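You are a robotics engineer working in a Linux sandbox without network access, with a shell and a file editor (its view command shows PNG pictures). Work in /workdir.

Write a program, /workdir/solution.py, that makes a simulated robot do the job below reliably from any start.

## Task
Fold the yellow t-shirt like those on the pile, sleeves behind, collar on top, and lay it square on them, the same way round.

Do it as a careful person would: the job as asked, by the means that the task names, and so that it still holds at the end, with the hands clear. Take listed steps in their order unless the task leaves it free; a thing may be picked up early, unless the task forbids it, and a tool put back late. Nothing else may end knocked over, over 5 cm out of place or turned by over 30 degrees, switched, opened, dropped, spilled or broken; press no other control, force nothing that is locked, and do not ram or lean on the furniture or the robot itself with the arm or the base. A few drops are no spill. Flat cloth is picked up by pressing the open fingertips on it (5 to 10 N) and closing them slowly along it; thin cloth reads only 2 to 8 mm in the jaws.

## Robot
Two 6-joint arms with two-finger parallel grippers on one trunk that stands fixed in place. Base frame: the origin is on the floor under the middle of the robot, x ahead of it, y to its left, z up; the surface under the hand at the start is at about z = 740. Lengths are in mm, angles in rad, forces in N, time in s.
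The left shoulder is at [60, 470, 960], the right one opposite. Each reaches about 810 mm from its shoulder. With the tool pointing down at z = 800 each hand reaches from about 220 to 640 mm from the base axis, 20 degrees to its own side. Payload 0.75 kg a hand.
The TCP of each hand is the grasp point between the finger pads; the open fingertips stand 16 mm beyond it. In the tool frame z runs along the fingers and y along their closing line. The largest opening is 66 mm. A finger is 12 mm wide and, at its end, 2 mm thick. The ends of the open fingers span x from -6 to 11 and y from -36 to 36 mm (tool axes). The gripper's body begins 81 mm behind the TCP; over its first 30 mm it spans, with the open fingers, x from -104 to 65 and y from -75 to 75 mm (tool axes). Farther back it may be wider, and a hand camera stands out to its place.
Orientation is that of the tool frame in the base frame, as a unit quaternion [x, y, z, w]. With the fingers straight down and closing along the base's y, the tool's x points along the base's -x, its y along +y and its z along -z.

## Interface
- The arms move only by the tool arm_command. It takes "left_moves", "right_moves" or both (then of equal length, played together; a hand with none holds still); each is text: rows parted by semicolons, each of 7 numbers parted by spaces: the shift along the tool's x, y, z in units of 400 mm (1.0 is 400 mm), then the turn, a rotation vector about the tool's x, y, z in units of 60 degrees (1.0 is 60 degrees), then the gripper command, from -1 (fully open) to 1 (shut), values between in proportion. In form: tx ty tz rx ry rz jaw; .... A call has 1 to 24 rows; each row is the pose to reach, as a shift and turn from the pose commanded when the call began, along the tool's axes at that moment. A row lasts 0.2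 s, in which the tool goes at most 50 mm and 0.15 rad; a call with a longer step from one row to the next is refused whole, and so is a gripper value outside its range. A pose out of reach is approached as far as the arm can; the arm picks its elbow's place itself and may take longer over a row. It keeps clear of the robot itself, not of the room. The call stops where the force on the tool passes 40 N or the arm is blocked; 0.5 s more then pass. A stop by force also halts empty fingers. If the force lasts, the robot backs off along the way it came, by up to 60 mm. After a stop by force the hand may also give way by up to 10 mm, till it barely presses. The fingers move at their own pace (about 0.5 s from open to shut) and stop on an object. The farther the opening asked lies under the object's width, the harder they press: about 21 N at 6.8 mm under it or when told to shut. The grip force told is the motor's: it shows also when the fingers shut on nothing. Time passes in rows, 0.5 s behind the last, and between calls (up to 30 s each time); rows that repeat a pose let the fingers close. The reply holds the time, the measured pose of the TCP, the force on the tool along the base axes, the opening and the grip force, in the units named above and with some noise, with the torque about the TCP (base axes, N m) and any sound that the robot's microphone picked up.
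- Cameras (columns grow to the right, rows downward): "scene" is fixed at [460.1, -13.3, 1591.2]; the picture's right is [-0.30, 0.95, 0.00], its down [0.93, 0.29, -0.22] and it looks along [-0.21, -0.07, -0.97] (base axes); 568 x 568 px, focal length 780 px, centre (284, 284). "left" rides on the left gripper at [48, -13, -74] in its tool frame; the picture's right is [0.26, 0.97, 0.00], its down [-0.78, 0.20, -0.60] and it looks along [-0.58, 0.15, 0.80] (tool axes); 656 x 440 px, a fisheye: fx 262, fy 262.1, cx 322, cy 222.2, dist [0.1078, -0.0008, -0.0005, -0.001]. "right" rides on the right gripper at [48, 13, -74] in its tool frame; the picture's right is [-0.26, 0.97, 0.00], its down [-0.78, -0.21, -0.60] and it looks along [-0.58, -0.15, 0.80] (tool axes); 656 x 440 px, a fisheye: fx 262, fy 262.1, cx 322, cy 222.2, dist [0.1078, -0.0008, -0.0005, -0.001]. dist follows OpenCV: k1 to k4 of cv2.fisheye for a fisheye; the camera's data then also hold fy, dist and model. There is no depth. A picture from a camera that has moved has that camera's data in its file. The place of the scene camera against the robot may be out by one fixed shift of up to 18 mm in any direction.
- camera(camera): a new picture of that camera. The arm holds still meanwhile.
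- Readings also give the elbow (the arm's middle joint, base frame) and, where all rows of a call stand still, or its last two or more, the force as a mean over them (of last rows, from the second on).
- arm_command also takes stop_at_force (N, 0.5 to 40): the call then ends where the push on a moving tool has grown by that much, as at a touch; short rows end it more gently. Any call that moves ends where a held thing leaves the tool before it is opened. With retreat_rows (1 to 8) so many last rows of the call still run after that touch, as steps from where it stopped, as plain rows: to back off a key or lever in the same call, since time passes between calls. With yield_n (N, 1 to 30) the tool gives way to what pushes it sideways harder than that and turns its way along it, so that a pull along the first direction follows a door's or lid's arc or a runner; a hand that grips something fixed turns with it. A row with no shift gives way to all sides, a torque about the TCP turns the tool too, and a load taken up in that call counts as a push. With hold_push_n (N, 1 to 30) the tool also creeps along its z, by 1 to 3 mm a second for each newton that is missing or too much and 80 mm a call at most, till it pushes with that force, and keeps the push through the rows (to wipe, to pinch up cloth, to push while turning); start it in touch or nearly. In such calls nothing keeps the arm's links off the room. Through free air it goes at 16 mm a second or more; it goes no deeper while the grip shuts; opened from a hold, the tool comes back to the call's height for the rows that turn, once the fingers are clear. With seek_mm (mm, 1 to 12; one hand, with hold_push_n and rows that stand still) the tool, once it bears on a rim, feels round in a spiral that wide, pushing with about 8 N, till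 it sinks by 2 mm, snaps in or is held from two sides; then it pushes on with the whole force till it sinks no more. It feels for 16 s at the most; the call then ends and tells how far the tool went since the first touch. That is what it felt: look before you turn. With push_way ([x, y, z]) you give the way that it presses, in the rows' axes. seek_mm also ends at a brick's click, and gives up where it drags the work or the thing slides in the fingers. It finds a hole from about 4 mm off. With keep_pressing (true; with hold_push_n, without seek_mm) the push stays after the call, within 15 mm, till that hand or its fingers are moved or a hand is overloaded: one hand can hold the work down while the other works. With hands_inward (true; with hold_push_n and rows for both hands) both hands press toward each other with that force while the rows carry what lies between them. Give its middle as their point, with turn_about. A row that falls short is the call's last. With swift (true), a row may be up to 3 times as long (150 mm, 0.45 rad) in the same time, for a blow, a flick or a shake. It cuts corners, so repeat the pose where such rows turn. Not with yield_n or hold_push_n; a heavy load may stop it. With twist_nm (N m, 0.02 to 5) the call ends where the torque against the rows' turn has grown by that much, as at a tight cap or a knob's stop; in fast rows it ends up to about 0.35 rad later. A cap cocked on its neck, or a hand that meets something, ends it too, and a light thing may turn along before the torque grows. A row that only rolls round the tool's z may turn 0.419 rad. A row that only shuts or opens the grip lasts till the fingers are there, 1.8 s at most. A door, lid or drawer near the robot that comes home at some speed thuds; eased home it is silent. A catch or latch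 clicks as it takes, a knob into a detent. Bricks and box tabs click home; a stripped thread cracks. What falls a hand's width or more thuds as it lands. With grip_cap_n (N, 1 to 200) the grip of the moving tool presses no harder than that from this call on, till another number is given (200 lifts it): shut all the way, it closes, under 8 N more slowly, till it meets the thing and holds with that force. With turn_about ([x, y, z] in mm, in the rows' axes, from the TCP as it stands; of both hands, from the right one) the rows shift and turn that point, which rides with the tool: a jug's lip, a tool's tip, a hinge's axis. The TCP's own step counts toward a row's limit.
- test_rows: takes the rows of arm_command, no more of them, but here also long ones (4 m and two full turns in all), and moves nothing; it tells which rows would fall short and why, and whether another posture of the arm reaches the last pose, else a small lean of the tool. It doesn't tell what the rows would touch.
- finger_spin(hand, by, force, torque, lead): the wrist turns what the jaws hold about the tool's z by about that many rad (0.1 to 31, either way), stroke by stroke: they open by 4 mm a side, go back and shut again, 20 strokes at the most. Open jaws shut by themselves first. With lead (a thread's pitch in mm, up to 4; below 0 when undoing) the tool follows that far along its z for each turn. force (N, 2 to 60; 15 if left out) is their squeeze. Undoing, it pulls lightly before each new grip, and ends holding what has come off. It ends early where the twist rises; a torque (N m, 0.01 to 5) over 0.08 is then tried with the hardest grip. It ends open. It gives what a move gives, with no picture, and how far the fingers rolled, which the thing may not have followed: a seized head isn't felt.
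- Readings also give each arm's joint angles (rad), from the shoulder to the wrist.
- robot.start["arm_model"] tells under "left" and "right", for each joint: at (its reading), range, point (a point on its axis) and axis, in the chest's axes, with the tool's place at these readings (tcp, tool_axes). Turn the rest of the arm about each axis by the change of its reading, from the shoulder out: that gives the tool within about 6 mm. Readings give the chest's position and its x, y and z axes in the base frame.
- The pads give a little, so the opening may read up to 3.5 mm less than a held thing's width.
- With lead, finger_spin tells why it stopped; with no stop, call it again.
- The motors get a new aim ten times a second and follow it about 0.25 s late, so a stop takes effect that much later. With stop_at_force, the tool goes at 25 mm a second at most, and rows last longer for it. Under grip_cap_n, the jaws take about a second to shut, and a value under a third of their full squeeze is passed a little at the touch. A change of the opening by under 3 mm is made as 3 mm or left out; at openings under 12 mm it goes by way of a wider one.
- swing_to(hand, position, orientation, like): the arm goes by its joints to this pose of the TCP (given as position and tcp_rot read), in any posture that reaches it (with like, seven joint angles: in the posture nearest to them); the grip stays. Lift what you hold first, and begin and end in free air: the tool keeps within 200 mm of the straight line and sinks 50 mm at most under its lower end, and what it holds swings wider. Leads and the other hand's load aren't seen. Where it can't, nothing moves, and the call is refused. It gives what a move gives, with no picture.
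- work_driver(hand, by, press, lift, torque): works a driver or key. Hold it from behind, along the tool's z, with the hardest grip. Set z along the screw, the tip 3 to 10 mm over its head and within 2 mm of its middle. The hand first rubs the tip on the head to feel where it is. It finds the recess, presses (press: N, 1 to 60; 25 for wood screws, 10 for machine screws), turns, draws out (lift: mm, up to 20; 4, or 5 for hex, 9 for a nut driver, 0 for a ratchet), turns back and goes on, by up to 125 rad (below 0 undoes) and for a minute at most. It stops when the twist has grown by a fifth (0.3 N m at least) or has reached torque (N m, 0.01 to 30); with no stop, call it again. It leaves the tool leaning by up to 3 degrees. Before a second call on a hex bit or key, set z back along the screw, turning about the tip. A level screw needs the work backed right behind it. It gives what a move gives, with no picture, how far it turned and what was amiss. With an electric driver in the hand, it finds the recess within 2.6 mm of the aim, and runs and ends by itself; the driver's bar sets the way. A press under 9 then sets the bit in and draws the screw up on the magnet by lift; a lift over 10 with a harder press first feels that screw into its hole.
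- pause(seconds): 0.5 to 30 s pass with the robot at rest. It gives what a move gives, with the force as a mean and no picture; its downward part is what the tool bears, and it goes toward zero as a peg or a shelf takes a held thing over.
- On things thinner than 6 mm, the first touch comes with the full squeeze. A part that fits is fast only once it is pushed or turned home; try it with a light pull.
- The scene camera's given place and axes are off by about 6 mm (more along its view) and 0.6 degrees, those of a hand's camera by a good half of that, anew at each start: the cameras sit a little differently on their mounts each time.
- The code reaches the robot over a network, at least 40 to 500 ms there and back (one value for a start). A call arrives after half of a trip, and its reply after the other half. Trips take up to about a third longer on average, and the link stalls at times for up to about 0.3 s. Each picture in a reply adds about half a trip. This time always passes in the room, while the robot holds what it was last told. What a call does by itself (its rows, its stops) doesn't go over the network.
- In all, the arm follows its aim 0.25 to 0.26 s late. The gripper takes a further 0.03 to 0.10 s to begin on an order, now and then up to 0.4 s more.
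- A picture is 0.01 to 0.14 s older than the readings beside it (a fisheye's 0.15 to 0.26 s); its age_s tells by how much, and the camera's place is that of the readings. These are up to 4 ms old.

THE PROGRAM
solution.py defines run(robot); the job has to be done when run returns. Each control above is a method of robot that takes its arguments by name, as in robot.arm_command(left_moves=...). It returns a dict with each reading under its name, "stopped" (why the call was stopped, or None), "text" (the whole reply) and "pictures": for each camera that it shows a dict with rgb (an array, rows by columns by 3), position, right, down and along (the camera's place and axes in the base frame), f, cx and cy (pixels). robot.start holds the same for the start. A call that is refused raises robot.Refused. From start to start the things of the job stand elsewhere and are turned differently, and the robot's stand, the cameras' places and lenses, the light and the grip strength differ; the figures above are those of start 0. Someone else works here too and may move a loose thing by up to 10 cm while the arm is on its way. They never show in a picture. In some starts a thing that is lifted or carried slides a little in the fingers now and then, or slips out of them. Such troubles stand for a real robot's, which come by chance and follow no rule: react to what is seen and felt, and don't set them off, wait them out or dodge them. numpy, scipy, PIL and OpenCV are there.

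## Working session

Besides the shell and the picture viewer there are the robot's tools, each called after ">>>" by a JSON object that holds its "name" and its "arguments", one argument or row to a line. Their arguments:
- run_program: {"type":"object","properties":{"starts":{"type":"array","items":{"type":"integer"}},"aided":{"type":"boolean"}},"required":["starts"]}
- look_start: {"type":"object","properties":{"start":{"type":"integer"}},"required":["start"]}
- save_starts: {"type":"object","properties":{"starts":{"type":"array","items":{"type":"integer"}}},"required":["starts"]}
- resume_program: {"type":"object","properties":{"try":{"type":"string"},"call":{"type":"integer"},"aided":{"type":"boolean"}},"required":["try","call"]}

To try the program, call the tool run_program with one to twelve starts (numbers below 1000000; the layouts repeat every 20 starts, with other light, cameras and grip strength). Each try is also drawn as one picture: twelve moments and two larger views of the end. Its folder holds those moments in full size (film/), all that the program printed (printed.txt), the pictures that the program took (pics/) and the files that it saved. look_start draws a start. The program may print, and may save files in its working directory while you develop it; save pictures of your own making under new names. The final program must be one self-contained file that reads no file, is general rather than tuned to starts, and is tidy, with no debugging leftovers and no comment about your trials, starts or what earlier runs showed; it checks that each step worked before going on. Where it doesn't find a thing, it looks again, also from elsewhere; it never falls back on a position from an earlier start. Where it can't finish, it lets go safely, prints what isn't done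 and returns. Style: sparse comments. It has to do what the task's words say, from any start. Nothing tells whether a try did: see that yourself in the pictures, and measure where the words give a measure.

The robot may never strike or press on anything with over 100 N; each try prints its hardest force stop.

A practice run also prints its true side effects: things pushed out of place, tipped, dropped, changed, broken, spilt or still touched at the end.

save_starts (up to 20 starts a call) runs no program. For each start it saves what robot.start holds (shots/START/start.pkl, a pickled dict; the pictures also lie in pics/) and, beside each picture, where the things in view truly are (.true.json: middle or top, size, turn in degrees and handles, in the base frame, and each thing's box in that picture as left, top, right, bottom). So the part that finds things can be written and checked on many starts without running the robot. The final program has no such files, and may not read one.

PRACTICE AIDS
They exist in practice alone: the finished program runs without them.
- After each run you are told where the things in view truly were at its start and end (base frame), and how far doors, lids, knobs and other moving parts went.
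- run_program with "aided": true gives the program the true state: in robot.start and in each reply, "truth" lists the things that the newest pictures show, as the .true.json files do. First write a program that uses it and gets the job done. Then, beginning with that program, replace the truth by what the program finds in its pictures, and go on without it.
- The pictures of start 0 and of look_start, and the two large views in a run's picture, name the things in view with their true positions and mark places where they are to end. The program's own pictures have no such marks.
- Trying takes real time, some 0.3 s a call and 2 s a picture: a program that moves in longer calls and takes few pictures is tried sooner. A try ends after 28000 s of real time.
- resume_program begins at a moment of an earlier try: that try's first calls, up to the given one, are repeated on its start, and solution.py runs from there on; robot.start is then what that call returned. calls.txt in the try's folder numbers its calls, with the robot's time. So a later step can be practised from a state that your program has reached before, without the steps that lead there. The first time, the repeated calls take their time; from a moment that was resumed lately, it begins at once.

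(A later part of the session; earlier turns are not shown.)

```bash
cd /workdir && cat src/g_job.py
```

```text
# ---------------------------------------------------------------- the pile

PILE_HALF = vec(122.0, 107.0)
PILE_TOP = TABLE + 41


class Pile:
    """Its middle and the bearing of its collar."""

    def __init__(self, middle, angle):
        self.middle, self.angle = middle, angle

    def corners(self, margin=0.0):
        return box(self.middle, self.angle, *(PILE_HALF + margin))

    def solid(self):
        return np.array([at(corner, z) for corner in self.corners(14.0) for z in (TABLE, PILE_TOP + 4)])


def find_pile(views):
    mask, printed = from_above(views, PILE_TOP - 2)
    for part in blobs(mask, 30000):
        middle, angle, length, width = rectangle(part)
        if 208 < length < 250 and 190 < width < 235 and part.sum() * CELL ** 2 > 0.88 * length * width and (part & printed).sum() > 300:
            # The print lies toward the end away from the collar.
            collar = bearing(middle - GRID[part & printed].mean(0))
            return Pile(middle, collar + wrap(angle - collar, 90.0))
    return None


def push_way(pile, goal):
    """The way of the open fingertips for one push on a side that takes the pile toward goal, and where the pile should end."""
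    shift, turn = goal.middle - pile.middle, wrap(goal.angle - pile.angle)
    side = round(wrap(bearing(shift) - pile.angle - turn / 2) / 90)
    inward = pile.angle + 90 * side
    depth, half = PILE_HALF[::-1] if side % 2 else PILE_HALF
    turn = np.clip(turn, -0.25 * norm(shift), 0.25 * norm(shift))
    ahead, aside = shift @ frame(inward + turn / 2).T
    aside = np.clip(aside, -0.47 * ahead, 0.47 * ahead)
    shift = vec(ahead, aside) @ frame(inward + turn / 2)
    # The push goes through the pile's middle, or past it by as much as the turn needs.
    offset = np.clip(-depth * aside / ahead - 88.0 ** 2 * np.radians(turn) / ahead, 55 - half, half - 55)

    def point(share, gap, up):
        angle = inward + share * turn
        return at(pile.middle + share * shift + vec(-depth - gap, offset) @ frame(angle), TABLE + up), angle

    points = [point(0, 45, 150), point(0, 38, 16), *(point(s, 6, 16) for s in np.linspace(0, 1, 5)), point(1, 32, 20), point(1, 50, 150)]
    back = abs(wrap(inward - heading('right', points[1][0]))) > 100
    for lean in (20, 14, 8, 2, -4, -10, -16, -22):
        way = [(p, aim(angle + 180, -lean) if back else aim(angle, lean), OPEN) for p, angle in points]
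        if all(reaches('right', p - r.apply(TIP * UP), r.apply(UP)) and p[0] - 230 * r.apply(UP)[0] > 212 for p, r, _ in way[1:-1]):
            break
    return way, Pile(pile.middle + shift, pile.angle + turn)


# ---------------------------------------------------------------- the job

HEM_CORNER, SHOULDER_SEAM, PRINT = vec(171.0, 0.0), vec(150.0, 398.0), vec(0.0, 325.0)
FOLD_LINE = {'left': vec(116.0, 15.0), 'right': vec(108.0, 416.0)}
STRIP_WIDTH = {'left': 212.0, 'right': 216.0}


class Shirt:
    """What a survey shows of the shirt."""

    def __init__(self, mask, printed):
        self.mask, self.field = mask, Field(mask, CORNER, CELL)
        self.lie, self.misfit = fit_lie(mask)
        self.face_up = (printed & mask & (norm(GRID - self.lie.place(PRINT)) < 80)).sum() * CELL ** 2 > 2500
        self.far = 1.0 if self.lie.place(vec(100, 230))[0] > self.lie.place(vec(-100, 230))[0] else -1.0
        self.collar = bearing(self.lie.place(vec(0, 330)) - self.lie.place(vec(0, 130)))
        mark(self.lie.place(OUTLINE))  #dev
        log('   lie', self.lie.numbers.round(), f'misfit {self.misfit:.3f} up {self.face_up} collar {self.collar:.0f}')  #dev

    def bare(self, own, margin=12.0):
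        """Whether no other part of the shirt lies on or under this point of it."""
        main, flap, _ = self.lie.layers(self.lie.place(own))
        return (flap if self.lie.depth(own) > 0 else main) > margin

    def graspable(self, own):
        return self.bare(own) or abs(self.lie.depth(own)) < 50

    def hem_corner(self, side):
        spot = self.lie.place(HEM_CORNER * (side, 1))
        pts = GRID[self.mask & (norm(GRID - spot) < 55)]
        if len(pts) == 0:
            return None
        return inside(self.mask, pts[np.argmax(pts @ unit(spot - self.lie.place(vec(110 * side, 70))))], 17.0)

    def point(self, own):
        spot, _, misfit = locate(self.lie, self.field, own)
        pts = GRID[self.field.d < -12]
        return (spot if self.field(spot) < -12 else pts[np.argmin(norm(pts - spot))]), misfit


def hold_line(left, right):
    """Spots for pinching a line between both hands; None if they can't take it."""
    if left is None or not (pinchable('left', left) and pinchable('right', right)) or not 15 < bearing(left - right) < 165:
        return None
    return {'left': (left, bearing(left - right)), 'right': (right, bearing(left - right))}


class Job(Hands):
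    def __init__(self, robot):
        super().__init__(robot)
        self.pile = self.home = None
        self.loaded = False

    # ------------------------------------------------------------ looking

    def find_pile(self):
        for y in (-300, -130, -480, 0):
            self.pile = self.home = find_pile(self.survey(y))
            if self.pile:
                log('pile', self.pile.middle.round(), round(self.pile.angle))  #dev
                return
        raise Trouble('the pile is not to be seen')

    def look(self, tag='', z=TABLE + 4):
        """The shirt's outline on the level z, and its print."""
        for right, left in ((-130, 300), (-350, 450), (-30, 200)):
            views = self.survey(right, left)
            pile = find_pile(views)
            if pile and norm(pile.middle - self.pile.middle) > 30:
                self.home = Pile(self.home.middle + pile.middle - self.pile.middle, self.home.angle + pile.angle - self.pile.angle)
                self.pile = pile
                log('PILE MOVED', pile.middle.round())  #dev
            mask, printed = from_above(views, z, self.pile.solid())
            parts = blobs(mask, 5000)
            if parts:
                record(self, tag, views, parts[0], z)  #dev
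                say(self, f'look {len(RECORDS) - 1} {tag} area {parts[0].sum() * 9e-3:.0f}')  #dev
                return parts[0], printed
        raise Trouble('the shirt is not to be seen')

    def see_pile(self, expected):
        """Measure the pile from above it; with the shirt on it, the outline of both."""
        views = self.survey(min(expected.middle[1] - 30, -130))
        mask, _ = from_above(views, PILE_TOP + (14 if self.loaded else -2))
        near = blobs(mask & (np.abs((GRID - expected.middle) @ frame(expected.angle).T) < PILE_HALF + 90).all(-1), 25000)
        record(self, 'pile', views, near[0] if near else mask, PILE_TOP + 14 * self.loaded)  #dev
        pile = None if self.loaded else find_pile(views)
        if pile is None and near:
            middle, angle, _, _ = rectangle(near[0])
            pile = Pile(middle, expected.angle + wrap(angle - expected.angle, 90.0)) if self.loaded else expected
        if pile is None:
            raise Trouble('the pile is not to be seen')
        self.pile = pile
        mark(pile.corners())  #dev
        say(self, f'pile {pile.middle.round()} {pile.angle:.0f} expected {expected.middle.round()} {expected.angle:.0f}')  #dev

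    # ------------------------------------------------------------ the pile

    def slide_pile(self, goal, leeway):
        """Push the pile to goal, within leeway along x and y."""
        for _ in range(4):
            off = goal.middle - self.pile.middle
            if (np.abs(off) < leeway).all():
                return
            way, expected = push_way(self.pile, goal)
            self.must({'right': way[:2]}, step=49)
            self.must({'right': way[2:]}, step=28)
            self.see_pile(expected)
        if (np.abs(goal.middle - self.pile.middle) > 1.5 * vec(*leeway)).any():
            raise Trouble('the pile does not slide to its place')

    def make_room(self):
        over = self.pile.corners()[:, 1].max() + 185
        if over > 0:
            y = max(self.pile.middle[1] - over - 25, self.edges[3] + 150)
            self.slide_pile(Pile(vec(min(self.pile.middle[0], 440), y), 0.0), (100, 20))

    # ------------------------------------------------------------ opening the shirt out

    def far_end(self):
        pts = GRID[mask := self.look('trail')[0]]
        pts = pts[norm(pts - pts[np.argmin(pts[:, 1])]) < 150]
        return inside(mask, pts[np.argmax(norm(pts - self.tip('left')[:2]))], 13.0)

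    def shake_out(self, shirt):
        """Hang the shirt from a corner, take its lowest point too and lay it down stretched between them."""
        corners = [shirt.hem_corner(side) for side in (1, -1) if shirt.misfit < 0.15 and shirt.graspable(HEM_CORNER * (side, 1))]
        corners = [p for p in corners if p is not None and pinchable('left', p)]
        if not corners:
            pts = rim(shirt.mask)
            pts = pts[(norm(pts - shoulder('left')[:2]) < 680) & (pts[:, 0] > CHEST + 10)]
            if len(pts) == 0:
                raise Trouble('the shirt is out of reach')
            self.pinch({'left': (inside(shirt.mask, pts[np.argmax(norm(pts - GRID[shirt.mask].mean(0)))], 24.0), None)}, 50.0)
            self.trail()
            corners = [self.far_end()]
            self.must({'left': (vec(420, 480, TABLE + 70),)})
            self.release(['left'], 45.0)
        self.pinch({'left': (corners[0], None)})
        self.trail()
        self.pinch({'right': (self.far_end(), None)})
        self.lay(vec(650, -140), 98, 1, 330)

    def side_to_hold(self, shirt):
        """A side of the shirt with its hem corner for the left hand and its shoulder for the right one."""
        for side in (-shirt.far, shirt.far) if shirt.face_up else (shirt.far, -shirt.far):
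            if shirt.graspable(HEM_CORNER * (side, 1)) and shirt.graspable(SHOULDER_SEAM * (side, 1)):
                spots = hold_line(shirt.hem_corner(side), shirt.point(SHOULDER_SEAM * (side, 1))[0])
                if spots:
                    return spots
        return None

    def first_fold_line(self, shirt):
        """The far side's fold line, if the shirt lies open, face up and with its collar to the right."""
        own = {h: FOLD_LINE[h] * (shirt.far, 1) for h in HANDS}
        if not (shirt.face_up and shirt.misfit < 0.13 and abs(wrap(shirt.collar + 90)) < 35
                and all(shirt.lie.depth(p) > 30 and shirt.bare(p, 25.0) for p in own.values())):
            return None
        (left, a), (right, b) = (shirt.point(own[h]) for h in HANDS)
        log('   local', round(a, 1), round(b, 1))  #dev
        return hold_line(left, right) if max(a, b) < 8 else None

    def open_out(self):
        for _ in range(9):
            shirt = Shirt(*self.look('open'))
            line = self.first_fold_line(shirt)
            if line:
                return line
            stop_if_late(self)  #dev
            side = self.side_to_hold(shirt) if shirt.misfit < 0.22 else None
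            if side:
                self.pinch(side)
                self.lay(vec(282, -70), 90, -1, 415, 402)
            else:
                self.shake_out(shirt)
        raise Trouble('the shirt does not open out')

    # ------------------------------------------------------------ folding

    def fold_sides(self, line):
        self.pinch(line)
        self.lay(vec(635, -90), 98, 1, 370, self.span() + 28)
        shirt = Shirt(*self.look('s3'))
        if shirt.misfit > 0.12 or not shirt.face_up or not 70 < shirt.lie.offset < 135:
            raise Trouble('the first side did not fold')
        side = np.sign(shirt.lie.depth(vec(100, 230)) - shirt.lie.depth(vec(-100, 230)))
        spots = {h: shirt.point(FOLD_LINE[h] * (side, 1))[0] for h in HANDS}
        along = bearing(spots['left'] - spots['right'])
        for h in HANDS:
            near, far = extent(shirt.mask, spots[h] - 10 * SIDE[h] * polar(along), along - 90)
            log('   ', h, 'edges', round(near), round(far))  #dev
            spots[h] = spots[h] + max(far - STRIP_WIDTH[h], near + 45) * polar(along - 90)
        line = hold_line(spots['left'], spots['right'])
        if line is None:
            raise Trouble('the second fold line is out of reach')
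        self.pinch(line)
        self.tuck(vec(345, -58), 100)

    def measure_strip(self):
        mask, _ = self.look('strip', TABLE + 10)
        middle, angle, length, _ = rectangle(mask)
        collar = wrap(angle + 90, 180.0) - 90
        widths = [np.ptp(extent(mask, middle + s * polar(collar), collar + 90)) for s in (-200, -100, 0, 100, 170)]
        log('   strip', middle.round(), round(collar), round(length), np.round(widths))  #dev
        if not (430 < length < 500 and min(widths) > 175 and max(widths) < 248):
            raise Trouble('the sides did not fold straight')
        return mask, collar

    def halve(self, mask, collar):
        """Lift the strip by its middle line and drape it on the pile, the hem's half under the collar's."""
        middle, across = rectangle(mask)[0], collar + 90
        fold = middle + (extent(mask, middle, collar, 25.0)[1] - 230) * polar(collar)
        near, far = extent(mask, fold, across)
        self.pinch({'right': (fold + (near + 36) * polar(across), across), 'left': (fold + (far - 36) * polar(across), across)}, 54.0)
        offset = {h: (self.tip(h)[:2] - fold) @ polar(across) - (near + far) / 2 + 8 * SIDE[h] for h in HANDS}
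        turn = wrap(self.pile.angle - collar)
        r = {'right': aim(self.facing['right'] + turn, 35), 'left': aim(self.facing['left'] + turn, -20)}

        def over_pile(ahead, up):
            return {h: (at(self.pile.middle + vec(ahead, offset[h]) @ frame(self.pile.angle), PILE_TOP + up), r[h]) for h in HANDS}

        self.together([{h: (at(self.wish[h][0], PILE_TOP + 250),) for h in HANDS}, over_pile(125, 260)], rest=2)
        say(self, f'hang {np.round([over_pile(125, 260)[h][0] for h in HANDS]).tolist()}')  #dev
        self.check_hold()
        self.loaded = True
        self.together([over_pile(-77, 40), over_pile(-102, 20)], step=35, rest=1)
        say(self, f'draped {np.round([over_pile(-102, 20)[h][0] for h in HANDS]).tolist()}')  #dev
        self.release(HANDS)

    def fold_onto_pile(self):
        self.make_room()
        self.fold_sides(self.open_out())
        strip, collar = self.measure_strip()
        self.slide_pile(Pile(vec(400, min(GRID[strip][:, 1].min() - 128, -195)), 8.0), (28, 14))
        self.halve(strip, collar)
        self.see_pile(self.pile)
        self.robot.camera(camera='scene')  #dev


def run(robot):
    job = Job(robot)
    job.calibrate()
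    job.find_pile()
    for _ in range(6):
        try:
            job.fold_onto_pile()
            break
        except Trouble as trouble:
            log('TROUBLE', trouble)  #dev
            job.let_go()
            if job.loaded or late(job):  #dev
                break  #dev
    job.slide_pile(job.home, (20, 20))
```

```bash
cd /workdir && cat src/f_hands.py
```

```text
# ---------------------------------------------------------------- handling cloth

SIGHTS = [((380, 330, 1215), 90, 20), ((300, 380, 1235), 70, 15), ((430, 300, 1135), 90, 15), ((450, 430, 1035), 90, 0), ((450, 430, 1035), 0, 0),
          ((350, 250, 920), 0, 0), ((550, 200, 920), 30, 20), ((450, 200, 985), 30, 10), ((300, 200, 1135), 30, 10), ((260, 300, 1235), 0, 10)]
CHEST = 255.0


def pinchable(h, xy):
    return xy[0] > CHEST and grip_pose(h, at(xy, TABLE)) is not None


def within_reach(h, tip):
    p = tip - TIP * at(polar(heading(h, tip)), 0.0)
    return tip[0] >= CHEST - 25 and norm(leaned(h, p, aim(heading(h, tip)))[0] - p) < 1.0


class Hands(Arms):
    def __init__(self, robot):
        super().__init__(robot)
        self.facing = {}

    def calibrate(self):
        views = []
        for (x, y, z), yaw, tilt in SIGHTS:
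            self.must({h: (vec(x, y * SIDE[h], z), aim(-yaw * SIDE[h], tilt), SHUT) for h in HANDS}, rest=1)
            views += [self.view(h) for h in HANDS]
        self.error, self.edges, miss = calibrate(views)
        log('edges', self.edges.round(), np.degrees(np.percentile(miss, [50, 90])).round(2), len(miss))  #dev

    def survey(self, right=-130.0, left=300.0):
        """Pictures of the table from the free hands, which stand at these y."""
        y, views = {'left': left, 'right': right}, []
        hands = [h for h in HANDS if h not in self.facing]
        for x, z, tilt in (({'left': 270, 'right': 250}, {'left': 1190, 'right': 1150}, -3), (dict.fromkeys(HANDS, 270), dict.fromkeys(HANDS, 1235), 22)):
            self.must({h: (vec(x[h], y[h], z[h]), aim(0, tilt), SHUT) for h in hands}, step=49, rest=1)
            views += [self.view(h) for h in hands]
        return views

    def together(self, way, **options):
        self.must({h: [point[h] for point in way] for h in way[0]}, **options)

    def pinch(self, spots, opening=34.0, level=TABLE):
        """spots: for each hand a place and the bearing that the pinched ridge should have (or None)."""
        ways, give = {}, {}
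        jaw = {h: jaw_for(opening[h] if isinstance(opening, dict) else opening) for h in spots}
        mark(*[xy for xy, _ in spots.values()])  #dev
        for h, (xy, facing) in spots.items():
            r = facing if isinstance(facing, Rot) else grip_pose(h, at(xy, level), facing)
            if r is None:
                raise Trouble('a place on the cloth is out of reach')
            # The soft joints give more, and let the tips creep outward, the farther the arm reaches.
            give[h] = (norm(xy - shoulder(h)[:2]) / 500) ** 1.4
            tip = at(xy - 8 * polar(heading(h, xy)), level)
            ways[h] = [(tip + 130 * UP, r, jaw[h]), (tip + 20 * UP,), (tip - 13 * give[h] * UP,)]
        for h in HANDS:
            if h not in spots and h not in self.facing:
                ways[h] = [(vec(280, 440 * SIDE[h], 1190), aim(0, 10)), (), ()]
        self.must(ways, rest=1)
        say(self, 'down')  #dev
        self.facing.update({h: bearing(self.wish[h][1].apply((0, 1, 0))) - 90 for h in spots})
        deeper = {h: np.clip((16 - self.now[h + '_contact_force'][2]) * give[h], 0.0, 12.0) for h in spots}
        self.must({h: [(self.wish[h][0] + (dz - deeper[h]) * UP, None, jaw[h] + (SHUT - jaw[h]) * share)
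                       for dz, share in ((0, 0), (-1.5, 0), (-3, 0.35), (-1.5, 0.7), (0, 1), (1.5, 1), (3, 1))] for h in spots})
        say(self, 'pinched')  #dev
        self.check_hold()

    def check_hold(self):
        if not all(self.holds(h) for h in self.facing):
            raise Trouble('the fingers hold nothing')

    def release(self, hands, opening=24.0, **onward):
        """Open the fingers while they draw onward off the cloth, then lift them."""
        self.must({h: [(self.wish[h][0] + at(share * onward.get(h, vec(0, 0)), dz), None, jaw_for(opening)) for share, dz in ((0.15, 0), (0.6, 2), (1, 40), (1, 130))] for h in hands})
        for h in hands:
            self.facing.pop(h, None)

    def let_go(self):
        """Put down whatever is held, in the middle of the table."""
        holding = [h for h in self.facing if self.holds(h)]
        for h in set(self.facing) - set(holding):
            self.go({h: [(None, None, jaw_for(24)), (vec(300, 440 * SIDE[h], self.wish[h][0][2] + 100),)]})
        if holding:
            shift = vec(440, 140, TABLE + 70) - np.mean([self.tip(h) for h in holding], 0)
            self.go({h: [(self.tip(h) + at(shift, 40),), (self.tip(h) + shift,)] for h in holding})
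            self.go({h: [(None, None, jaw_for(45)), (), (self.wish[h][0] + 130 * UP,)] for h in holding})
        self.facing = {}

    def span(self):
        return norm(self.tip('left') - self.tip('right'))

    def trail(self):
        """Let the cloth hang from the left hand and draw it out to the left."""
        r = aim(-45, 10)
        self.facing['left'] = -45.0
        self.must({'left': [((self.wish['left'][0] + vec(420, -60, 1250)) / 2 + 60 * UP, r), (vec(420, -60, 1330),)]}, rest=2)
        self.must({'left': (vec(420, 440, 940),)})
        self.check_hold()

    def lay(self, end, angle, toward, depth, span=None, hem=None):
        """Hang the cloth between both hands and draw it flat toward the robot (-1) or away from it (1).

        The right hand ends at end, the left one at the bearing angle from it. Without span, the hands part till the cloth is taut.
        """
        turn = wrap(angle - bearing(self.tip('left') - self.tip('right')))
        r = {h: aim(np.clip(wrap(self.facing[h] + turn + 45 * SIDE[h]), -100, 100) - 45 * SIDE[h]) for h in HANDS}

        def place(h, back, up, span):
            return at(end - back * toward * polar(angle - 90) + (h == 'left') * span * polar(angle), TABLE + up)

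        def pair(back, up, span):
            return {h: (place(h, min(back, room[h], min(room.values()) + 60), up, span), r[h]) for h in HANDS}

        slack, top, full = min(self.span(), span or 520.0), depth + 35, depth + 50
        room = {h: next((back for back in np.arange(full, 200, -5.0) if within_reach(h, place(h, back, top, span or 560.0))), 200.0) for h in HANDS}
        hang = pair(full, top, slack)
        self.together([{h: (self.wish[h][0] + 70 * UP,) for h in HANDS},
                       {h: (at((self.wish[h][0] + hang[h][0]) / 2, TABLE + 0.85 * depth), r[h]) for h in HANDS}, hang])
        if span is None:
            span, pull = slack, 0.0
            while span < 560 and pull < 13:
                span += 30
                self.must(pair(full, top, span))
                pull = (self.lag('left') - self.lag('right'))[:2] @ polar(angle)
                log('   span', round(span), 'lag', round(pull), self.width('left'), self.width('right'))  #dev
            span -= 1.5 * max(pull, 0.0)
        low = min(top, room['right'] + 5)
        way = [pair(full, top, span)] * 3 + [pair(full, low, span), pair(full - 110, low - 110, span), pair(40, 24, span), pair(12, 12, span), pair(0, 8, span - 18)]
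        if hem:
            way[4][hem], way[5][hem] = pair(full - 50, low - 110, span - 6)[hem], pair(95, 24, span - 4)[hem]
        self.together(way)
        say(self, f'laid {span:.0f} room {list(room.values())}')  #dev
        self.check_hold()
        self.release(HANDS)

    def tuck(self, end, angle):
        """Swing the cloth on the robot's side of the hands in under the rest, then draw the new fold to end and angle."""
        start = {h: self.tip(h)[:2] for h in HANDS}
        along, span = bearing(start['left'] - start['right']), self.span()

        def rolled(back, up):
            return {h: (at(start[h] + back * polar(along - 90) + 10 * SIDE[h] * polar(along), TABLE + up),) for h in HANDS}

        def drawn(back, up, spread):
            ends = {'right': end - spread * polar(angle), 'left': end + (span + spread) * polar(angle)}
            return {h: (at(ends[h] + back * polar(angle - 90), TABLE + up), Rot.from_euler('z', angle - along, degrees=True) * self.wish[h][1]) for h in HANDS}

        self.together([rolled(*p) for p in ((5, 45), (35, 110), (95, 170), (150, 190), (155, 175), (30, 32), (-10, 16))]
                      + [drawn(12, 12, 10), drawn(0, 10, 2)], step=35)
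        say(self, 'tucked')  #dev
        self.check_hold()
        self.release(HANDS)
```

```bash
cd /workdir && cat src/a_base.py src/c_arms.py src/d_map.py
```

```text
"""Open a crumpled t-shirt, fold it and lay it on the pile."""
import cv2
import numpy as np
from scipy import ndimage, optimize
from scipy.spatial.transform import Rotation as Rot

HANDS = ('left', 'right')
SIDE = {'left': 1.0, 'right': -1.0}
OTHER = {'left': 'right', 'right': 'left'}
OPEN, SHUT = -1.0, 1.0
TABLE = 740.0
TIP = 16.0
UP = np.array([0.0, 0.0, 1.0])


def vec(*a):
    return np.array(a, float)


def norm(v):
    return np.linalg.norm(v, axis=-1)


def unit(v):
    return np.asarray(v, float) / (norm(v) + 1e-12)


def polar(degrees):
    return vec(np.cos(np.radians(degrees)), np.sin(np.radians(degrees)))


def frame(degrees):
    return np.array([polar(degrees), polar(degrees + 90)])


def bearing(v):
    return np.degrees(np.arctan2(v[1], v[0]))


def wrap(degrees, period=360.0):
    return (degrees + period / 2) % period - period / 2


def at(xy, z):
    return vec(xy[0], xy[1], z)


# ---------------------------------------------------------------- the arms' geometry

def aim(yaw=0.0, tilt=0.0, spin=0.0):
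    """Fingers down, leaned by tilt toward the bearing yaw, then spun about themselves (degrees)."""
    return Rot.from_euler('ZYZ', [yaw, 180.0 - tilt, -spin], degrees=True)


def shoulder(h):
    return vec(60.0, 470.0 * SIDE[h], 960.0)


def heading(h, p):
    return bearing(np.asarray(p)[:2] - shoulder(h)[:2])


def arm_angles(w):
    """Angles of upper arm and forearm from the vertical, for a wrist at w from the shoulder."""
    d = norm(w)
    upper = np.arctan2(norm(w[..., :2]), w[..., 2]) - np.arccos(np.clip((d * d + 3575.0) / (611.8 * d), -1, 1))
    return upper, upper + np.arccos(np.clip((d * d - 183575.0) / 183540.0, -1, 1))


def reaches(h, p, z, dare=0.0):
    """Whether the arm gets its TCP to p with the fingers along z (one direction or many), its wrist bent down."""
    w = p - 200.0 * z - shoulder(h)
    upper, fore = arm_angles(w)
    out = (w[..., :2] * z[..., :2]).sum(-1) / norm(w[..., :2])
    along, below = out * np.sin(fore) + z[..., 2] * np.cos(fore), out * np.cos(fore) - z[..., 2] * np.sin(fore)
    return (norm(w) > 130.0) & (norm(w) < 590.0 + 5 * dare) & (upper < 1.38 + 0.03 * dare) & (along > -0.5) & (below > 0.24 - 0.06 * dare)


def leaned(h, p, r, dare=0.0):
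    """The reachable pose nearest (p, r): the fingers lean as little as will do, then the hand draws in."""
    out = at(polar(heading(h, p)), 0.0)
    turns = Rot.from_rotvec(np.radians(sorted(np.arange(-50.0, 130.0, 0.5), key=abs))[:, None] * np.cross(out, UP))
    fingers = turns.apply(r.as_matrix()[:, 2])
    for back in np.arange(0.0, 400.0, 2.0):
        ok = reaches(h, p - back * out, fingers, dare)
        if ok.any():
            return p - back * out, turns[int(np.argmax(ok))] * r
    return p, r


def jacobian(h, p, r):
    """Shift of the TCP and turn of the tool (6 x 6) for a radian of each joint."""
    z, s = r.as_matrix()[:, 2], shoulder(h)
    wrist = p - 200.0 * z
    upper, fore = arm_angles(wrist - s)
    out = at(polar(heading(h, wrist)), 0.0)
    elbow = s + 305.9 * (np.sin(upper) * out + np.cos(upper) * UP)
    side, forearm = np.cross(UP, out), np.sin(fore) * out + np.cos(fore) * UP
    axes = np.array([UP, side, side, forearm, unit(np.cross(forearm, z)), z])
    return np.hstack([np.cross(axes, p - np.array([s, s, elbow, wrist, wrist, wrist])), axes]).T


# ---------------------------------------------------------------- moving

class Trouble(Exception):
    """A step did not work out."""


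class Arms:
    """Moves both hands along true poses, allowing for the calibrated joint offsets."""

    def __init__(self, robot):
        self.robot, self.now = robot, robot.start
        self.error = {h: np.zeros(12) for h in HANDS}
        self.sent = {h: self.read(h) for h in HANDS}
        self.wish = dict(self.sent)
        self.jaw = {h: OPEN if self.width(h) > 30 else SHUT for h in HANDS}

    def read(self, h):
        return vec(*self.now[h + '_position']), Rot.from_quat(self.now[h + '_tcp_rot'])

    def true(self, h):
        p, r = self.read(h)
        shift, turn = np.split(jacobian(h, p, r) @ self.error[h][:6], 2)
        return p + shift, Rot.from_rotvec(turn) * r

    def tip(self, h):
        p, r = self.true(h)
        return p + r.apply(TIP * UP)

    def width(self, h):
        return self.now[h + '_grip_width']

    def holds(self, h):
        return self.jaw[h] == SHUT and self.width(h) > 0.7

    def lag(self, h):
        return self.sent[h][0] - self.read(h)[0]

    def order(self, h, tip, r):
        """The pose to command so that the fingertips come to tip, or as near as they can."""
        lean = r
        for _ in range(2):
            p, lean = leaned(h, tip - lean.apply(TIP * UP), r)
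        shift, turn = np.split(jacobian(h, p, lean) @ self.error[h][:6], 2)
        return leaned(h, p - shift, Rot.from_rotvec(-turn) * lean, 1.0)

    def plan(self, ways, step):
        """Rows for ways of equal length; a way's points are (fingertips' place, orientation, jaw), None for unchanged."""
        wish = {h: (self.wish[h][0], self.wish[h][1], self.jaw[h]) for h in ways}
        last = {h: (*self.sent[h], self.jaw[h]) for h in ways}
        rows = []
        for points in zip(*ways.values()):
            to = {h: tuple(old if new is None else new for new, old in zip((*point, None, None, None), wish[h]))
                  for h, point in zip(ways, points)}
            for mid in between(wish, to, step, 0.13):
                mid = {h: (*self.order(h, p, r), jaw) for h, (p, r, jaw) in mid.items()}
                rows += between(last, mid, 49.0, 0.148)
                last = mid
            wish = to
        return rows, wish

    def play(self, rows, **options):
        """Send rows; False if a call was stopped or fell short."""
        for first in range(0, len(rows), 24):
            part, moves = rows[first:first + 24], {}
            for h in part[0]:
                p0, r0 = self.sent[h]
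                numbers = [(*r0.inv().apply(p - p0) / 400, *(r0.inv() * r).as_rotvec() * 3 / np.pi, jaw) for p, r, jaw in (row[h] for row in part)]
                moves[h + '_moves'] = ';'.join(' '.join(f'{n:.5f}' for n in row) for row in numbers)
            self.now = self.robot.arm_command(**moves, **options)
            note_reply(self)  #dev
            if self.now['stopped'] or any('out of reach' in key and value for key, value in self.now.items()):
                for h in part[0]:
                    self.sent[h], self.wish[h] = self.read(h), (self.tip(h), self.true(h)[1])
                return False
            for h, (p, r, self.jaw[h]) in part[-1].items():
                self.sent[h] = (p, r)
            note_sent(self)  #dev
        return True

    def go(self, ways, step=45.0, rest=0, **options):
        ways = {h: way if isinstance(way, list) else [way] for h, way in ways.items()}
        rows, wish = self.plan(ways, step)
        if not self.play(rows + rows[-1:] * rest, **options):
            return False
        self.wish.update({h: wish[h][:2] for h in ways})
        return True

    def must(self, ways, step=45.0, rest=0):
        """Like go; where an arm fell short it heads for the way's end once more."""
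        if self.go(ways, step, rest):
            return
        ends = {h: [None] * 3 for h in ways}
        for h, way in ways.items():
            for point in way if isinstance(way, list) else [way]:
                ends[h] = [old if new is None else new for new, old in zip((*point, None, None, None), ends[h])]
        if self.now['stopped'] or not self.go({h: tuple(end) for h, end in ends.items()}, step, rest):
            raise Trouble(self.now['stopped'] or 'an arm did not get to its place')

    def view(self, h):
        pic = self.robot.camera(camera=h)['pictures'][h]
        return View(pic, h, self.read(h)).correct(self.error[h])


def between(a, b, step, turn):
    """Even steps from the hands' poses a to their poses b."""
    turns = {h: (a[h][1].inv() * b[h][1]).as_rotvec() for h in a}
    n = max(1, int(np.ceil(max(max(norm(b[h][0] - a[h][0]) / step, norm(turns[h]) / turn) for h in a))))
    return [{h: (a[h][0] + (b[h][0] - a[h][0]) * s, a[h][1] * Rot.from_rotvec(turns[h] * s), b[h][2]) for h in a}
            for s in np.arange(1, n + 1) / n]


def jaw_for(opening):
    return 1.0 - opening / 33.0


def grip_pose(h, tip, facing=None, most=42.0):
    """An orientation for pinching at tip with both fingertips level, facing (square to the closing line) as near as can be."""
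    ahead = heading(h, tip)
    off = 0.0 if facing is None else wrap(facing - ahead, 180.0)
    for share in (1.0, 0.8, 0.6, 0.4, 0.2, 0.0):
        for tilt in np.arange(0.0, most + 1, 3.0):
            r = aim(ahead + off * share, tilt)
            z = r.apply(UP)
            if all(reaches(h, tip - TIP * z + dz * UP, z) for dz in (-12.0, 40.0)):
                return r
    return None


# ---------------------------------------------------------------- the table from above

CELL = 3.0
CORNER = vec(120.0, -780.0)
GRID = CORNER + CELL * np.dstack(np.indices((285, 520)))


def disc(radius):
    n = int(radius / CELL)
    return (norm(np.dstack(np.indices((2 * n + 1,) * 2)) - n) <= n + 0.3).astype(np.uint8)


def morph(mask, operation, radius):
    return cv2.morphologyEx(mask.astype(np.uint8), operation, disc(radius)) > 0


def blobs(mask, least=2000.0):
    labels, n = ndimage.label(mask)
    parts = sorted((labels == k for k in range(1, n + 1)), key=lambda m: -m.sum())
    return [m for m in parts if m.sum() * CELL ** 2 > least]


def box(middle, angle, half_length, half_width):
    return np.array([middle + a * half_length * polar(angle) + b * half_width * polar(angle + 90) for a, b in ((1, 1), (1, -1), (-1, -1), (-1, 1))])


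def from_above(views, z, hidden=None):
    """Where on the level z there is cloth in every view that shows the place, and where it bears print.

    hidden: the corners of a thing to leave out.
    """
    some, none, marked = np.zeros((3, *GRID.shape[:2]), bool)
    for v in views:
        shown = v.shown.copy()
        if hidden is not None:
            cv2.fillConvexPoly(shown, cv2.convexHull(np.int32(v.pixel(hidden))), 0)
        px = np.float32(v.pixel(np.dstack([GRID, np.full(GRID.shape[:2], z)])))
        plain, shown = (cv2.remap(np.float32(m), px, None, cv2.INTER_LINEAR) > 0.5 for m in (v.cloth, shown))
        cloth = ndimage.binary_fill_holes(morph(plain, cv2.MORPH_CLOSE, 9.0))
        some |= shown & cloth
        none |= shown & ~cloth
        marked |= shown & cloth & ~plain
    mask = morph(ndimage.binary_fill_holes(some & ~none), cv2.MORPH_OPEN, 3.0)
    return mask, marked & morph(mask, cv2.MORPH_ERODE, 9.0)


def rectangle(mask):
    """Middle, bearing of the long side, length and width of the least rectangle round a mask."""
    middle, (a, b), angle = cv2.minAreaRect(np.float32(GRID[mask]))
    return vec(*middle), angle + 90.0 * (a < b), max(a, b), min(a, b)


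def extent(mask, p, angle, half=9.0):
    """How far a mask reaches back and forth from p along a bearing."""
    pts = (GRID[mask] - p) @ frame(angle).T
    run = pts[np.abs(pts[:, 1]) < half, 0]
    return (run.min() - CELL / 2, run.max() + CELL / 2) if len(run) else (0.0, 0.0)


def inside(mask, tip, by):
    """A point a little way into the cloth from a tip of it."""
    pts = GRID[mask]
    return tip + by * unit(pts[norm(pts - tip) < 40].mean(0) - tip)
```

```bash
cd /workdir && cat src/e_shape.py; echo ------; cat exp/c7.py; echo -----; cat exp/c8.py; echo ----; cat exp/r37.py; echo ----; cat dev.py
```

```text
# ---------------------------------------------------------------- the shirt's shape

# Half of the outline in the shirt's own axes: across from the middle, up from the hem.
HALF = np.array([(0, 0), (171, 0), (171, 265), (204, 259), (265, 331), (201, 381), (154, 412), (70, 448), (54, 464), (25, 456), (0, 454)], float)
MIDDLE = vec(0.0, 230.0)


def along(polygon, step):
    """Evenly spaced points round a closed polygon."""
    ring = np.vstack([polygon, polygon[:1]])
    run = np.r_[0.0, np.cumsum(norm(np.diff(ring, axis=0)))]
    return np.stack([np.interp(np.arange(0.0, run[-1], step), run, ring[:, k]) for k in (0, 1)], 1)


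class Field:
    """Signed distance from a mask's rim, negative inside."""

    def __init__(self, mask, corner, cell):
        out, inside = ndimage.distance_transform_edt(~mask), ndimage.distance_transform_edt(mask)
        self.d = ndimage.gaussian_filter(np.where(mask, 0.5 - inside, out - 0.5) * cell, 0.7)
        self.corner, self.cell = corner, cell

    def __call__(self, pts):
        cells = (pts.reshape(-1, 2) - self.corner).T / self.cell
        return ndimage.map_coordinates(self.d, cells, order=1, mode='nearest').reshape(pts.shape[:-1])


POLYGON = np.vstack([HALF, HALF[-2:0:-1] * (-1, 1)])
OUTLINE = along(POLYGON, 12.0)
SHIRT = Field(cv2.fillPoly(np.zeros((700, 700), np.uint8), [np.int32((POLYGON[:, ::-1] + (470, 700)) * 4)], 1, shift=3) > 0, vec(-700, -470), 2.0)


def rim(mask, step=10.0):
    contour = max(cv2.findContours(mask.astype(np.uint8), cv2.RETR_EXTERNAL, cv2.CHAIN_APPROX_NONE)[0], key=len)
    return along(CORNER + CELL * contour[:, 0, ::-1], step)


class Lie:
    """The shirt lying flat but for one straight fold.

    The fold runs at the angle slant in the shirt's own axes, offset from its middle. On the table it runs
    through origin at the bearing angle, with all the cloth to its left.
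    """

    def __init__(self, slant, offset, angle, *origin):
        self.numbers = vec(slant, offset, angle, *origin)
        self.own, self.axes, self.offset, self.origin = frame(slant), frame(angle), offset, vec(*origin)

    def depth(self, own):
        """How far own points lie from the fold; negative on the flap."""
        return (own - MIDDLE) @ self.own[1] + self.offset

    def place(self, own):
        return self.origin + np.stack([(own - MIDDLE) @ self.own[0], np.abs(self.depth(own))], -1) @ self.axes

    def layers(self, pts):
        """Distances of table points from the main part, from the flap and from the fold."""
        u, w = np.moveaxis((pts - self.origin) @ self.axes.T, -1, 0)
        return *(SHIRT(MIDDLE + np.stack([u, side * w - self.offset], -1) @ self.own) for side in (1, -1)), w

    def distance(self, pts):
        main, flap, w = self.layers(pts)
        return np.maximum(np.minimum(main, flap), -w)


def fit_lie(mask):
    """The lie that best explains a mask, and the share of the area that it leaves unexplained."""
    field, edge = Field(mask, CORNER, CELL), rim(mask)
    strip = np.dstack(np.meshgrid(np.arange(-340.0, 341, 12), np.arange(6.0, 580, 12))).reshape(-1, 2)
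    if not LIES:
        for slant in np.arange(0.0, 360.0, 6.0):
            for offset in np.arange(0.0, 12 - ((POLYGON - MIDDLE) @ polar(slant + 90)).min(), 12.0):
                shift = strip[Lie(slant, offset, 0, 0, 0).distance(strip) < 0, 0].mean()
                LIES.append((slant, offset, shift, Lie(slant, offset, 0, -shift, 0).distance(strip) < 0))
    shapes = np.float32([lie[3] for lie in LIES])
    hull = cv2.approxPolyDP(cv2.convexHull(np.float32(edge)), 12.0, True)[:, 0].astype(float)
    sides, centre, guesses = np.roll(hull, -1, 0) - hull, GRID[mask].mean(0), []
    for k in np.argsort(-norm(sides))[:3]:
        axes = frame(bearing(sides[k]))
        origin = centre + (np.percentile((edge - centre) @ axes[1], 4)) * axes[1]
        wrong = np.abs(shapes - np.float32(field(origin + strip @ axes) < 0)).sum(1)
        guesses += [(wrong[i], vec(*LIES[i][:2], bearing(sides[k]), *(origin - LIES[i][2] * axes[0]))) for i in np.argsort(wrong)[:25]]
    starts = []
    for _, x in sorted(guesses, key=lambda g: g[0]):
        if len(starts) < 8 and all(abs(wrap(x[0] - s[0])) > 13 or abs(wrap(x[2] - s[2])) > 13 or abs(x[1] - s[1]) > 40 for s in starts):
            starts.append(x)

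    def misses(x):
        lie = Lie(*x)
        return np.r_[lie.distance(edge), np.maximum(field(lie.place(OUTLINE)), 0.0)]

    fits = [Lie(*optimize.least_squares(misses, x, loss='soft_l1', f_scale=5.0, x_scale=(1, 4, 1, 4, 4), max_nfev=25).x) for x in starts]
    wrong = [((lie.distance(GRID[::2, ::2]) < 0) != mask[::2, ::2]).sum() / mask[::2, ::2].sum() for lie in fits]
    return fits[int(np.argmin(wrong))], min(wrong)


def locate(lie, field, own, radius=190.0):
    """A point of the shirt on the table, from the outline near it: its place, the shirt's axes there and the misfit."""
    side = 1.0 if lie.depth(own) >= 0 else -1.0
    spot, pts = lie.place(own), lie.place(OUTLINE)
    near = (norm(OUTLINE - own) < radius) & (lie.depth(OUTLINE) * side > 10) & (lie.distance(pts) > -4)
    axes = lie.own.T * (1.0, side) @ lie.axes
    if near.sum() < 6:
        return spot, axes, 99.0
    arms, weight = pts[near] - spot, 1.2 - norm(OUTLINE[near] - own) / radius

    def misses(x):
        return np.r_[field(spot + x[:2] + arms @ frame(x[2])) * weight, x * (0.08, 0.08, 0.3)]

    x = optimize.least_squares(misses, np.zeros(3), loss='soft_l1', f_scale=3.0, max_nfev=25).x
    return spot + x[:2], axes @ frame(x[2]), np.sqrt((misses(x)[:-3] ** 2).sum() / (weight ** 2).sum())


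LIES = []
------


def setup(robot, pile=(394, -517, -19), edges=(209, 897, 412, -722)):
    g = Job(robot)
    g.error, g.edges = ERROR, vec(*edges)
    g.pile = g.home = Pile(vec(*pile[:2]), pile[2])
    for h in HANDS:
        for _ in range(3):
            g.now = robot.arm_command(**{h + '_moves': '0 0 -0.03 0 0 0 1;0 0 -0.06 0 0 0 1;0.03 0 -0.06 0 0 0 1'}, stop_at_force=0.5)
            if g.now['stopped']:
                break
        log('sync', h, g.now['stopped'])
        g.sent[h], g.jaw[h] = g.read(h), SHUT
    g.wish = {h: (g.tip(h), g.true(h)[1]) for h in HANDS}
    return g


find_pile = lambda views: None


HEM, TOP = 'left', 'right'
LINE = {HEM: vec(114.0, 15.0), TOP: vec(116.0, 416.0)}
WIDTH = {HEM: 186.0, TOP: 210.0}
CUFF = vec(236.0, 326.0)


def first_side(g, end):
    shirt = Shirt(*g.look('open'))
    g.pinch(hold_line(*(shirt.point(LINE[h] * (shirt.far, 1))[0] for h in HANDS)))
    g.lay(end, 90, -1, 370, g.span() + 28, HEM)


def second_side(g):
    shirt = Shirt(*g.look('first'))
    side = np.sign(shirt.lie.depth(vec(100, 230)) - shirt.lie.depth(vec(-100, 230)))
    spots = {h: shirt.point(LINE[h] * (side, 1))[0] for h in HANDS}
    along = bearing(spots['left'] - spots['right'])
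    for h in HANDS:
        near, far = extent(shirt.mask, spots[h] - 10 * SIDE[h] * polar(along), along - 90)
        log('   ', h, 'edges', round(near), round(far))
        spots[h] = spots[h] + (near + WIDTH[h] + 6) * polar(along - 90)
    mark(*spots.values())
    out = polar(bearing(spots['left'] - spots['right']) - 90)
    held = {HEM: shirt.hem_corner(side), TOP: shirt.point(CUFF * (side, 1))[0]}
    g.pinch({h: (held[h], along) for h in HANDS}, {HEM: 32.0, TOP: 44.0})
    start = {h: g.tip(h)[:2] for h in HANDS}
    radius = {h: (start[h] - spots[h]) @ out - {HEM: 4, TOP: 10}[h] for h in HANDS}
    log('   radius', radius)
    tilt = {HEM: 50.0, TOP: 33.0}
    g.together([{h: (at(start[h] - share * radius[h] * out, TABLE + 24 + up * (0.9 * radius[h] - 15)), aim(along - 90, turn * tilt[h]) if turn else None) for h in HANDS}
                for share, up, turn in ((0.15, 0.3, 0), (0.6, 0.85, 0.6), (1.05, 1.0, 0.9), (1.55, 0.55, 1), (2.0, 0.0, 1))], step=40, rest=1)
    say(g, 'over')
    g.check_hold()
    g.release(HANDS, 26.0, left=-22 * out, right=-25 * out)


def measure(g, tag, collar, z):
    mask, printed = g.look(tag, TABLE + z)
    middle, angle, _, _ = rectangle(mask)
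    collar = collar + wrap(angle - collar, 90.0)
    back, front = extent(mask, middle, collar, 70.0)
    start = middle + back * polar(collar)
    log('   ', tag, middle.round(), round(collar), 'length', round(front - back), [np.round(extent(mask, start + s * polar(collar), collar + 90)).astype(int).tolist() for s in np.linspace(25, front - back - 55, 6)])
    return mask, start, collar, front - back


def across_line(mask, p, probe, collar, inset):
    near, far = extent(mask, probe, 0 + wrap(collar + 90, 180.0))
    out = polar(wrap(collar + 90, 180.0))
    return {TOP: p + (far - inset) * out, HEM: p + (near + inset) * out}




def pulled_length(length, height):
    """How far behind a lifted end the other end of a strip lies after the lift has dragged it."""
    lifted = np.sqrt((0.6 * height) ** 2 + height ** 2 + 1.2 * height * length) - 0.6 * height
    sag = 0.6 * (length - lifted)
    return sag * np.arcsinh(lifted / sag) + length - lifted


def hem_over(g, mask, hem, collar, length, inset=20.0, opening=40.0, back=85.0, top=270.0, drop=80.0):
    axis = polar(collar)
    spots = across_line(mask, hem + 35 * axis, hem + 35 * axis, collar, inset)
    spots = {h: p + (extent(mask, p, collar, 5.0)[0] + 18) * axis for h, p in spots.items()}
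    g.pinch({'right': (spots[HEM], collar), 'left': (spots[TOP], aim(collar, 35))}, opening)
    apart = unit(g.tip('left') - g.tip('right'))[:2]
    start = {h: g.tip(h)[:2] + 3 * SIDE[h] * apart for h in HANDS}
    held = length - np.mean([(start[h] - hem) @ axis for h in HANDS])

    def pose(ahead, up, right, left):
        return {h: (at(start[h] + ahead * axis, TABLE + up), aim(collar + 180, right) if h == 'right' else aim(collar, left)) for h in HANDS}

    g.together([pose(-8, 60, 42, 35), pose(-back, top, 62, 35)], step=40, rest=1)
    say(g, 'lifted')
    tip = np.mean([(g.tip(h)[:2] - start[h]) @ axis + pulled_length(held, g.tip(h)[2] - TABLE) for h in HANDS])
    end = tip - 48 - 35
    fold = tip - 244
    log('   collar tip at', (start[HEM] + tip * axis).round(), 'end', round(end))
    g.together([pose(fold, 225, 55, 15), pose(end - 80, drop + 62, 55, 5), pose(end, drop, 55, 0)], step=40, rest=1)
    say(g, 'hem over')
    g.robot.camera(camera='scene')
    g.check_hold()
    g.release(HANDS, 40.0, left=30 * axis, right=30 * axis)


def flip_carry(g, mask, fold, collar, length, to, angle, level, below=22, inset=27, opening=54.0):
    axis = polar(collar)
    line = fold + (length - 80) * axis
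    spots = across_line(mask, line, line, collar, inset)
    spots = {h: p + (extent(mask, p, collar, 5.0)[1] - below) * axis for h, p in spots.items()}
    g.pinch({'left': (spots['left'], aim(collar + 90, 12)), 'right': (spots['right'], aim(collar + 90, -10))}, opening)
    own = {h: (g.tip(h)[:2] - fold) @ frame(collar).T for h in HANDS}
    own = {h: p + (0, 3 * np.sign(p[1])) for h, p in own.items()}
    r = {'left': aim(angle - 90, 30), 'right': aim(angle - 90, -10)}

    def over(origin, bearing_, share, up, turned):
        return {h: (at(origin + (own[h] * (share, 1 - 2 * turned)) @ frame(bearing_), up), r[h] if turned else None) for h in HANDS}

    g.together([over(fold, collar, 0.9, TABLE + 70, 0), over(fold, collar, 0.5, TABLE + 170, 0), over(fold, collar, 0.3, level + 245, 0), over(to, angle, 0.05, level + 245, 1)], rest=2)
    say(g, 'hang')
    g.robot.camera(camera='scene')
    g.check_hold()
    g.together([over(to, angle, 0.05, level + 195, 1), over(to, angle, 0.5, level + 135, 1), over(to, angle, 0.8, level + 70, 1), over(to, angle, 0.92, level + 40, 1)], step=35, rest=1)
    say(g, 'laid')
    g.release(HANDS, 36.0, left=35 * polar(angle), right=35 * polar(angle))
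-----


def setup(robot, pile=(394, -517, -19), edges=(209, 897, 412, -722)):
    g = Job(robot)
    g.error, g.edges = ERROR, vec(*edges)
    g.pile = g.home = Pile(vec(*pile[:2]), pile[2])
    for h in HANDS:
        for _ in range(3):
            g.now = robot.arm_command(**{h + '_moves': '0 0 -0.03 0 0 0 1;0 0 -0.06 0 0 0 1;0.03 0 -0.06 0 0 0 1'}, stop_at_force=0.5)
            if g.now['stopped']:
                break
        log('sync', h, g.now['stopped'])
        g.sent[h], g.jaw[h] = g.read(h), SHUT
    g.wish = {h: (g.tip(h), g.true(h)[1]) for h in HANDS}
    return g


find_pile = lambda views: None


def measure(g, tag, collar, z):
    mask, printed = g.look(tag, TABLE + z)
    middle, angle, _, _ = rectangle(mask)
    collar = collar + wrap(angle - collar, 90.0)
    back, front = extent(mask, middle, collar, 70.0)
    start = middle + back * polar(collar)
    log('   ', tag, middle.round(), round(collar), 'length', round(front - back), [np.round(extent(mask, start + s * polar(collar), collar + 90)).astype(int).tolist() for s in np.linspace(25, front - back - 55, 6)])
    return mask, start, collar, front - back


def pulled_length(length, height):
    """How far behind a lifted end the other end of a strip lies after the lift has dragged it."""
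    lifted = np.sqrt((0.6 * height) ** 2 + height ** 2 + 1.2 * height * length) - 0.6 * height
    sag = 0.6 * (length - lifted)
    return sag * np.arcsinh(lifted / sag) + length - lifted


CUFF = vec(240.0, 330.0)
SEAM = vec(138.0, 403.0)


def open_flat(g):
    shirt = Shirt(*g.look('open'))
    g.pinch(hold_line(shirt.hem_corner(shirt.far), shirt.point(CUFF * (shirt.far, 1))[0]))
    g.lay(vec(250, 5), 76, -1, 470, g.span() + 25)


def halve(g, middle=vec(460, 95), angle=-60.0):
    shirt = Shirt(*g.look('flat'))
    spots = {'left': shirt.point(SEAM * (-shirt.far, 1))[0], 'right': shirt.point(SEAM * (shirt.far, 1))[0]}
    g.pinch({'left': (spots['left'], shirt.collar + 90), 'right': (spots['right'], shirt.collar + 90)})
    span = g.span() + 12
    r = {'left': aim(angle - 90), 'right': aim(-110)}
    log('facing', g.facing, shirt.collar)

    def pose(ahead, up, turn=0.0, centre=middle):
        return {h: (at(centre + vec(ahead, SIDE[h] * span / 2) @ frame(angle + turn), TABLE + up), Rot.from_euler('z', turn * (1 if h == 'left' else 0.8), degrees=True) * r[h]) for h in HANDS}

    full = wrap(shirt.collar + 180 - angle)
    g.together([{h: (g.wish[h][0] + 70 * UP,) for h in HANDS}, pose(0, 300, full, vec(440, 40)), pose(0, 450, full * 0.7, vec(420, 40)), pose(0, 450, full * 0.35, vec(420, 40)), pose(130, 450)], rest=2)
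    say(g, 'hang')
    g.robot.camera(camera='scene')
    turn_at = 112 - pulled_length(403, 170)
    g.together([pose(130, 405), pose(20, 290), pose(turn_at, 178)], rest=1)
    say(g, 'turn')
    g.together([pose(-112, 190), pose(-10, 95), pose(45, 40), pose(58, 22)], step=40, rest=1)
    say(g, 'halved')
    g.release(HANDS, 26.0, left=20 * polar(angle), right=20 * polar(angle))
----


def run(robot):
    g = setup(robot)
    open_flat(g)
    halve(g)
    measure(g, 'half', -60, 8)
----


import time, pickle
T0 = time.time()
KNOWN = {'arm_model', 'stopped', 'text', 'truth', 'pictures', 'clock', 'chest position', 'chest axes'} | {h + k for h in HANDS for k in ('_position', '_tcp_rot', '_contact_force', '_mean force', '_moment', '_grip_width', '_grip_force', '_joint angles', '_elbow', " joints allow a turn about the tool's z of")}
np.set_printoptions(linewidth=200, suppress=True, legacy='1.25')
RECORDS = []


def log(*a):
    with open('log.txt', 'a') as f:
        print(*a, file=f)


def note_sent(g):
    with open('sent.pkl', 'ab') as f:
        pickle.dump((g.now['clock'], {h: (p, r.as_quat()) for h, (p, r) in g.sent.items()}, dict(g.jaw)), f)


def note_reply(g):
    odd = {k: v for k, v in g.now.items() if k not in KNOWN and v and k != 'stops so far'}
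    if odd or g.now['stopped']:
        log('   ODD', g.now['stopped'], str(odd)[:300])


def truth_of(g, name='yellow t-shirt'):
    return [t for t in g.now.get('truth', []) if t['name'] == name]


def say(g, tag=''):
    s = f"[{g.now['clock']:.1f} {time.time()-T0:.0f}s] {tag}"
    for h in HANDS:
        f = g.now.get(h + '_mean force', g.now[h + '_contact_force'])
        s += f" | {h[0]} {np.round(g.tip(h)).astype(int)} d{np.round(-g.lag(h)).astype(int)} F{np.round(f).astype(int)} w{g.width(h)}"
    log(s)
    for t in truth_of(g):
        log('     own', np.array(t['own_corners']).astype(int).tolist(), 'neck', np.array(t['neck']).astype(int).tolist(), 'open', t['lies_open'], 'top', t['top_z'])


def record(g, tag, views, mask, z=744.0, **extra):
    acc, n = np.zeros((*GRID.shape[:2], 3), np.float32), np.zeros(GRID.shape[:2], np.float32)
    for v in views:
        px = np.float32(v.pixel(np.dstack([GRID, np.full(GRID.shape[:2], z)])))
        w = cv2.remap(np.float32(v.clear), px, None, cv2.INTER_LINEAR) / (1 + (norm(GRID - v.at[:2]) / 300) ** 8)
        acc += cv2.remap(v.rgb, px, None, cv2.INTER_LINEAR) * w[..., None]
        n += w
    RECORDS.append(dict(tag=tag, clock=g.now['clock'], mask=mask, rgb=np.uint8(acc / (n[..., None] + 1e-12)), truth=g.now.get('truth', []),
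                        views=[{k: x for k, x in v.__dict__.items() if k not in ("cloth", "clear", "shown")} for v in views], error=g.error, marks=[], **extra))
    flush()


def mark(*pts):
    if RECORDS:
        RECORDS[-1]['marks'] += [np.array(p) for p in pts]
        flush()


def flush():
    with open(f'rec{len(RECORDS) - 1:03d}.pkl', 'wb') as f:
        pickle.dump(RECORDS[-1], f)


def variant():
    import os
    for k in range(99):
        try:
            os.mkdir(f'/workdir/v/claim{k}')
            return k
        except FileExistsError:
            pass


LATE = 330


def late(g):
    return g.now['clock'] > LATE


def stop_if_late(g):
    if late(g):
        raise Trouble('late')
```

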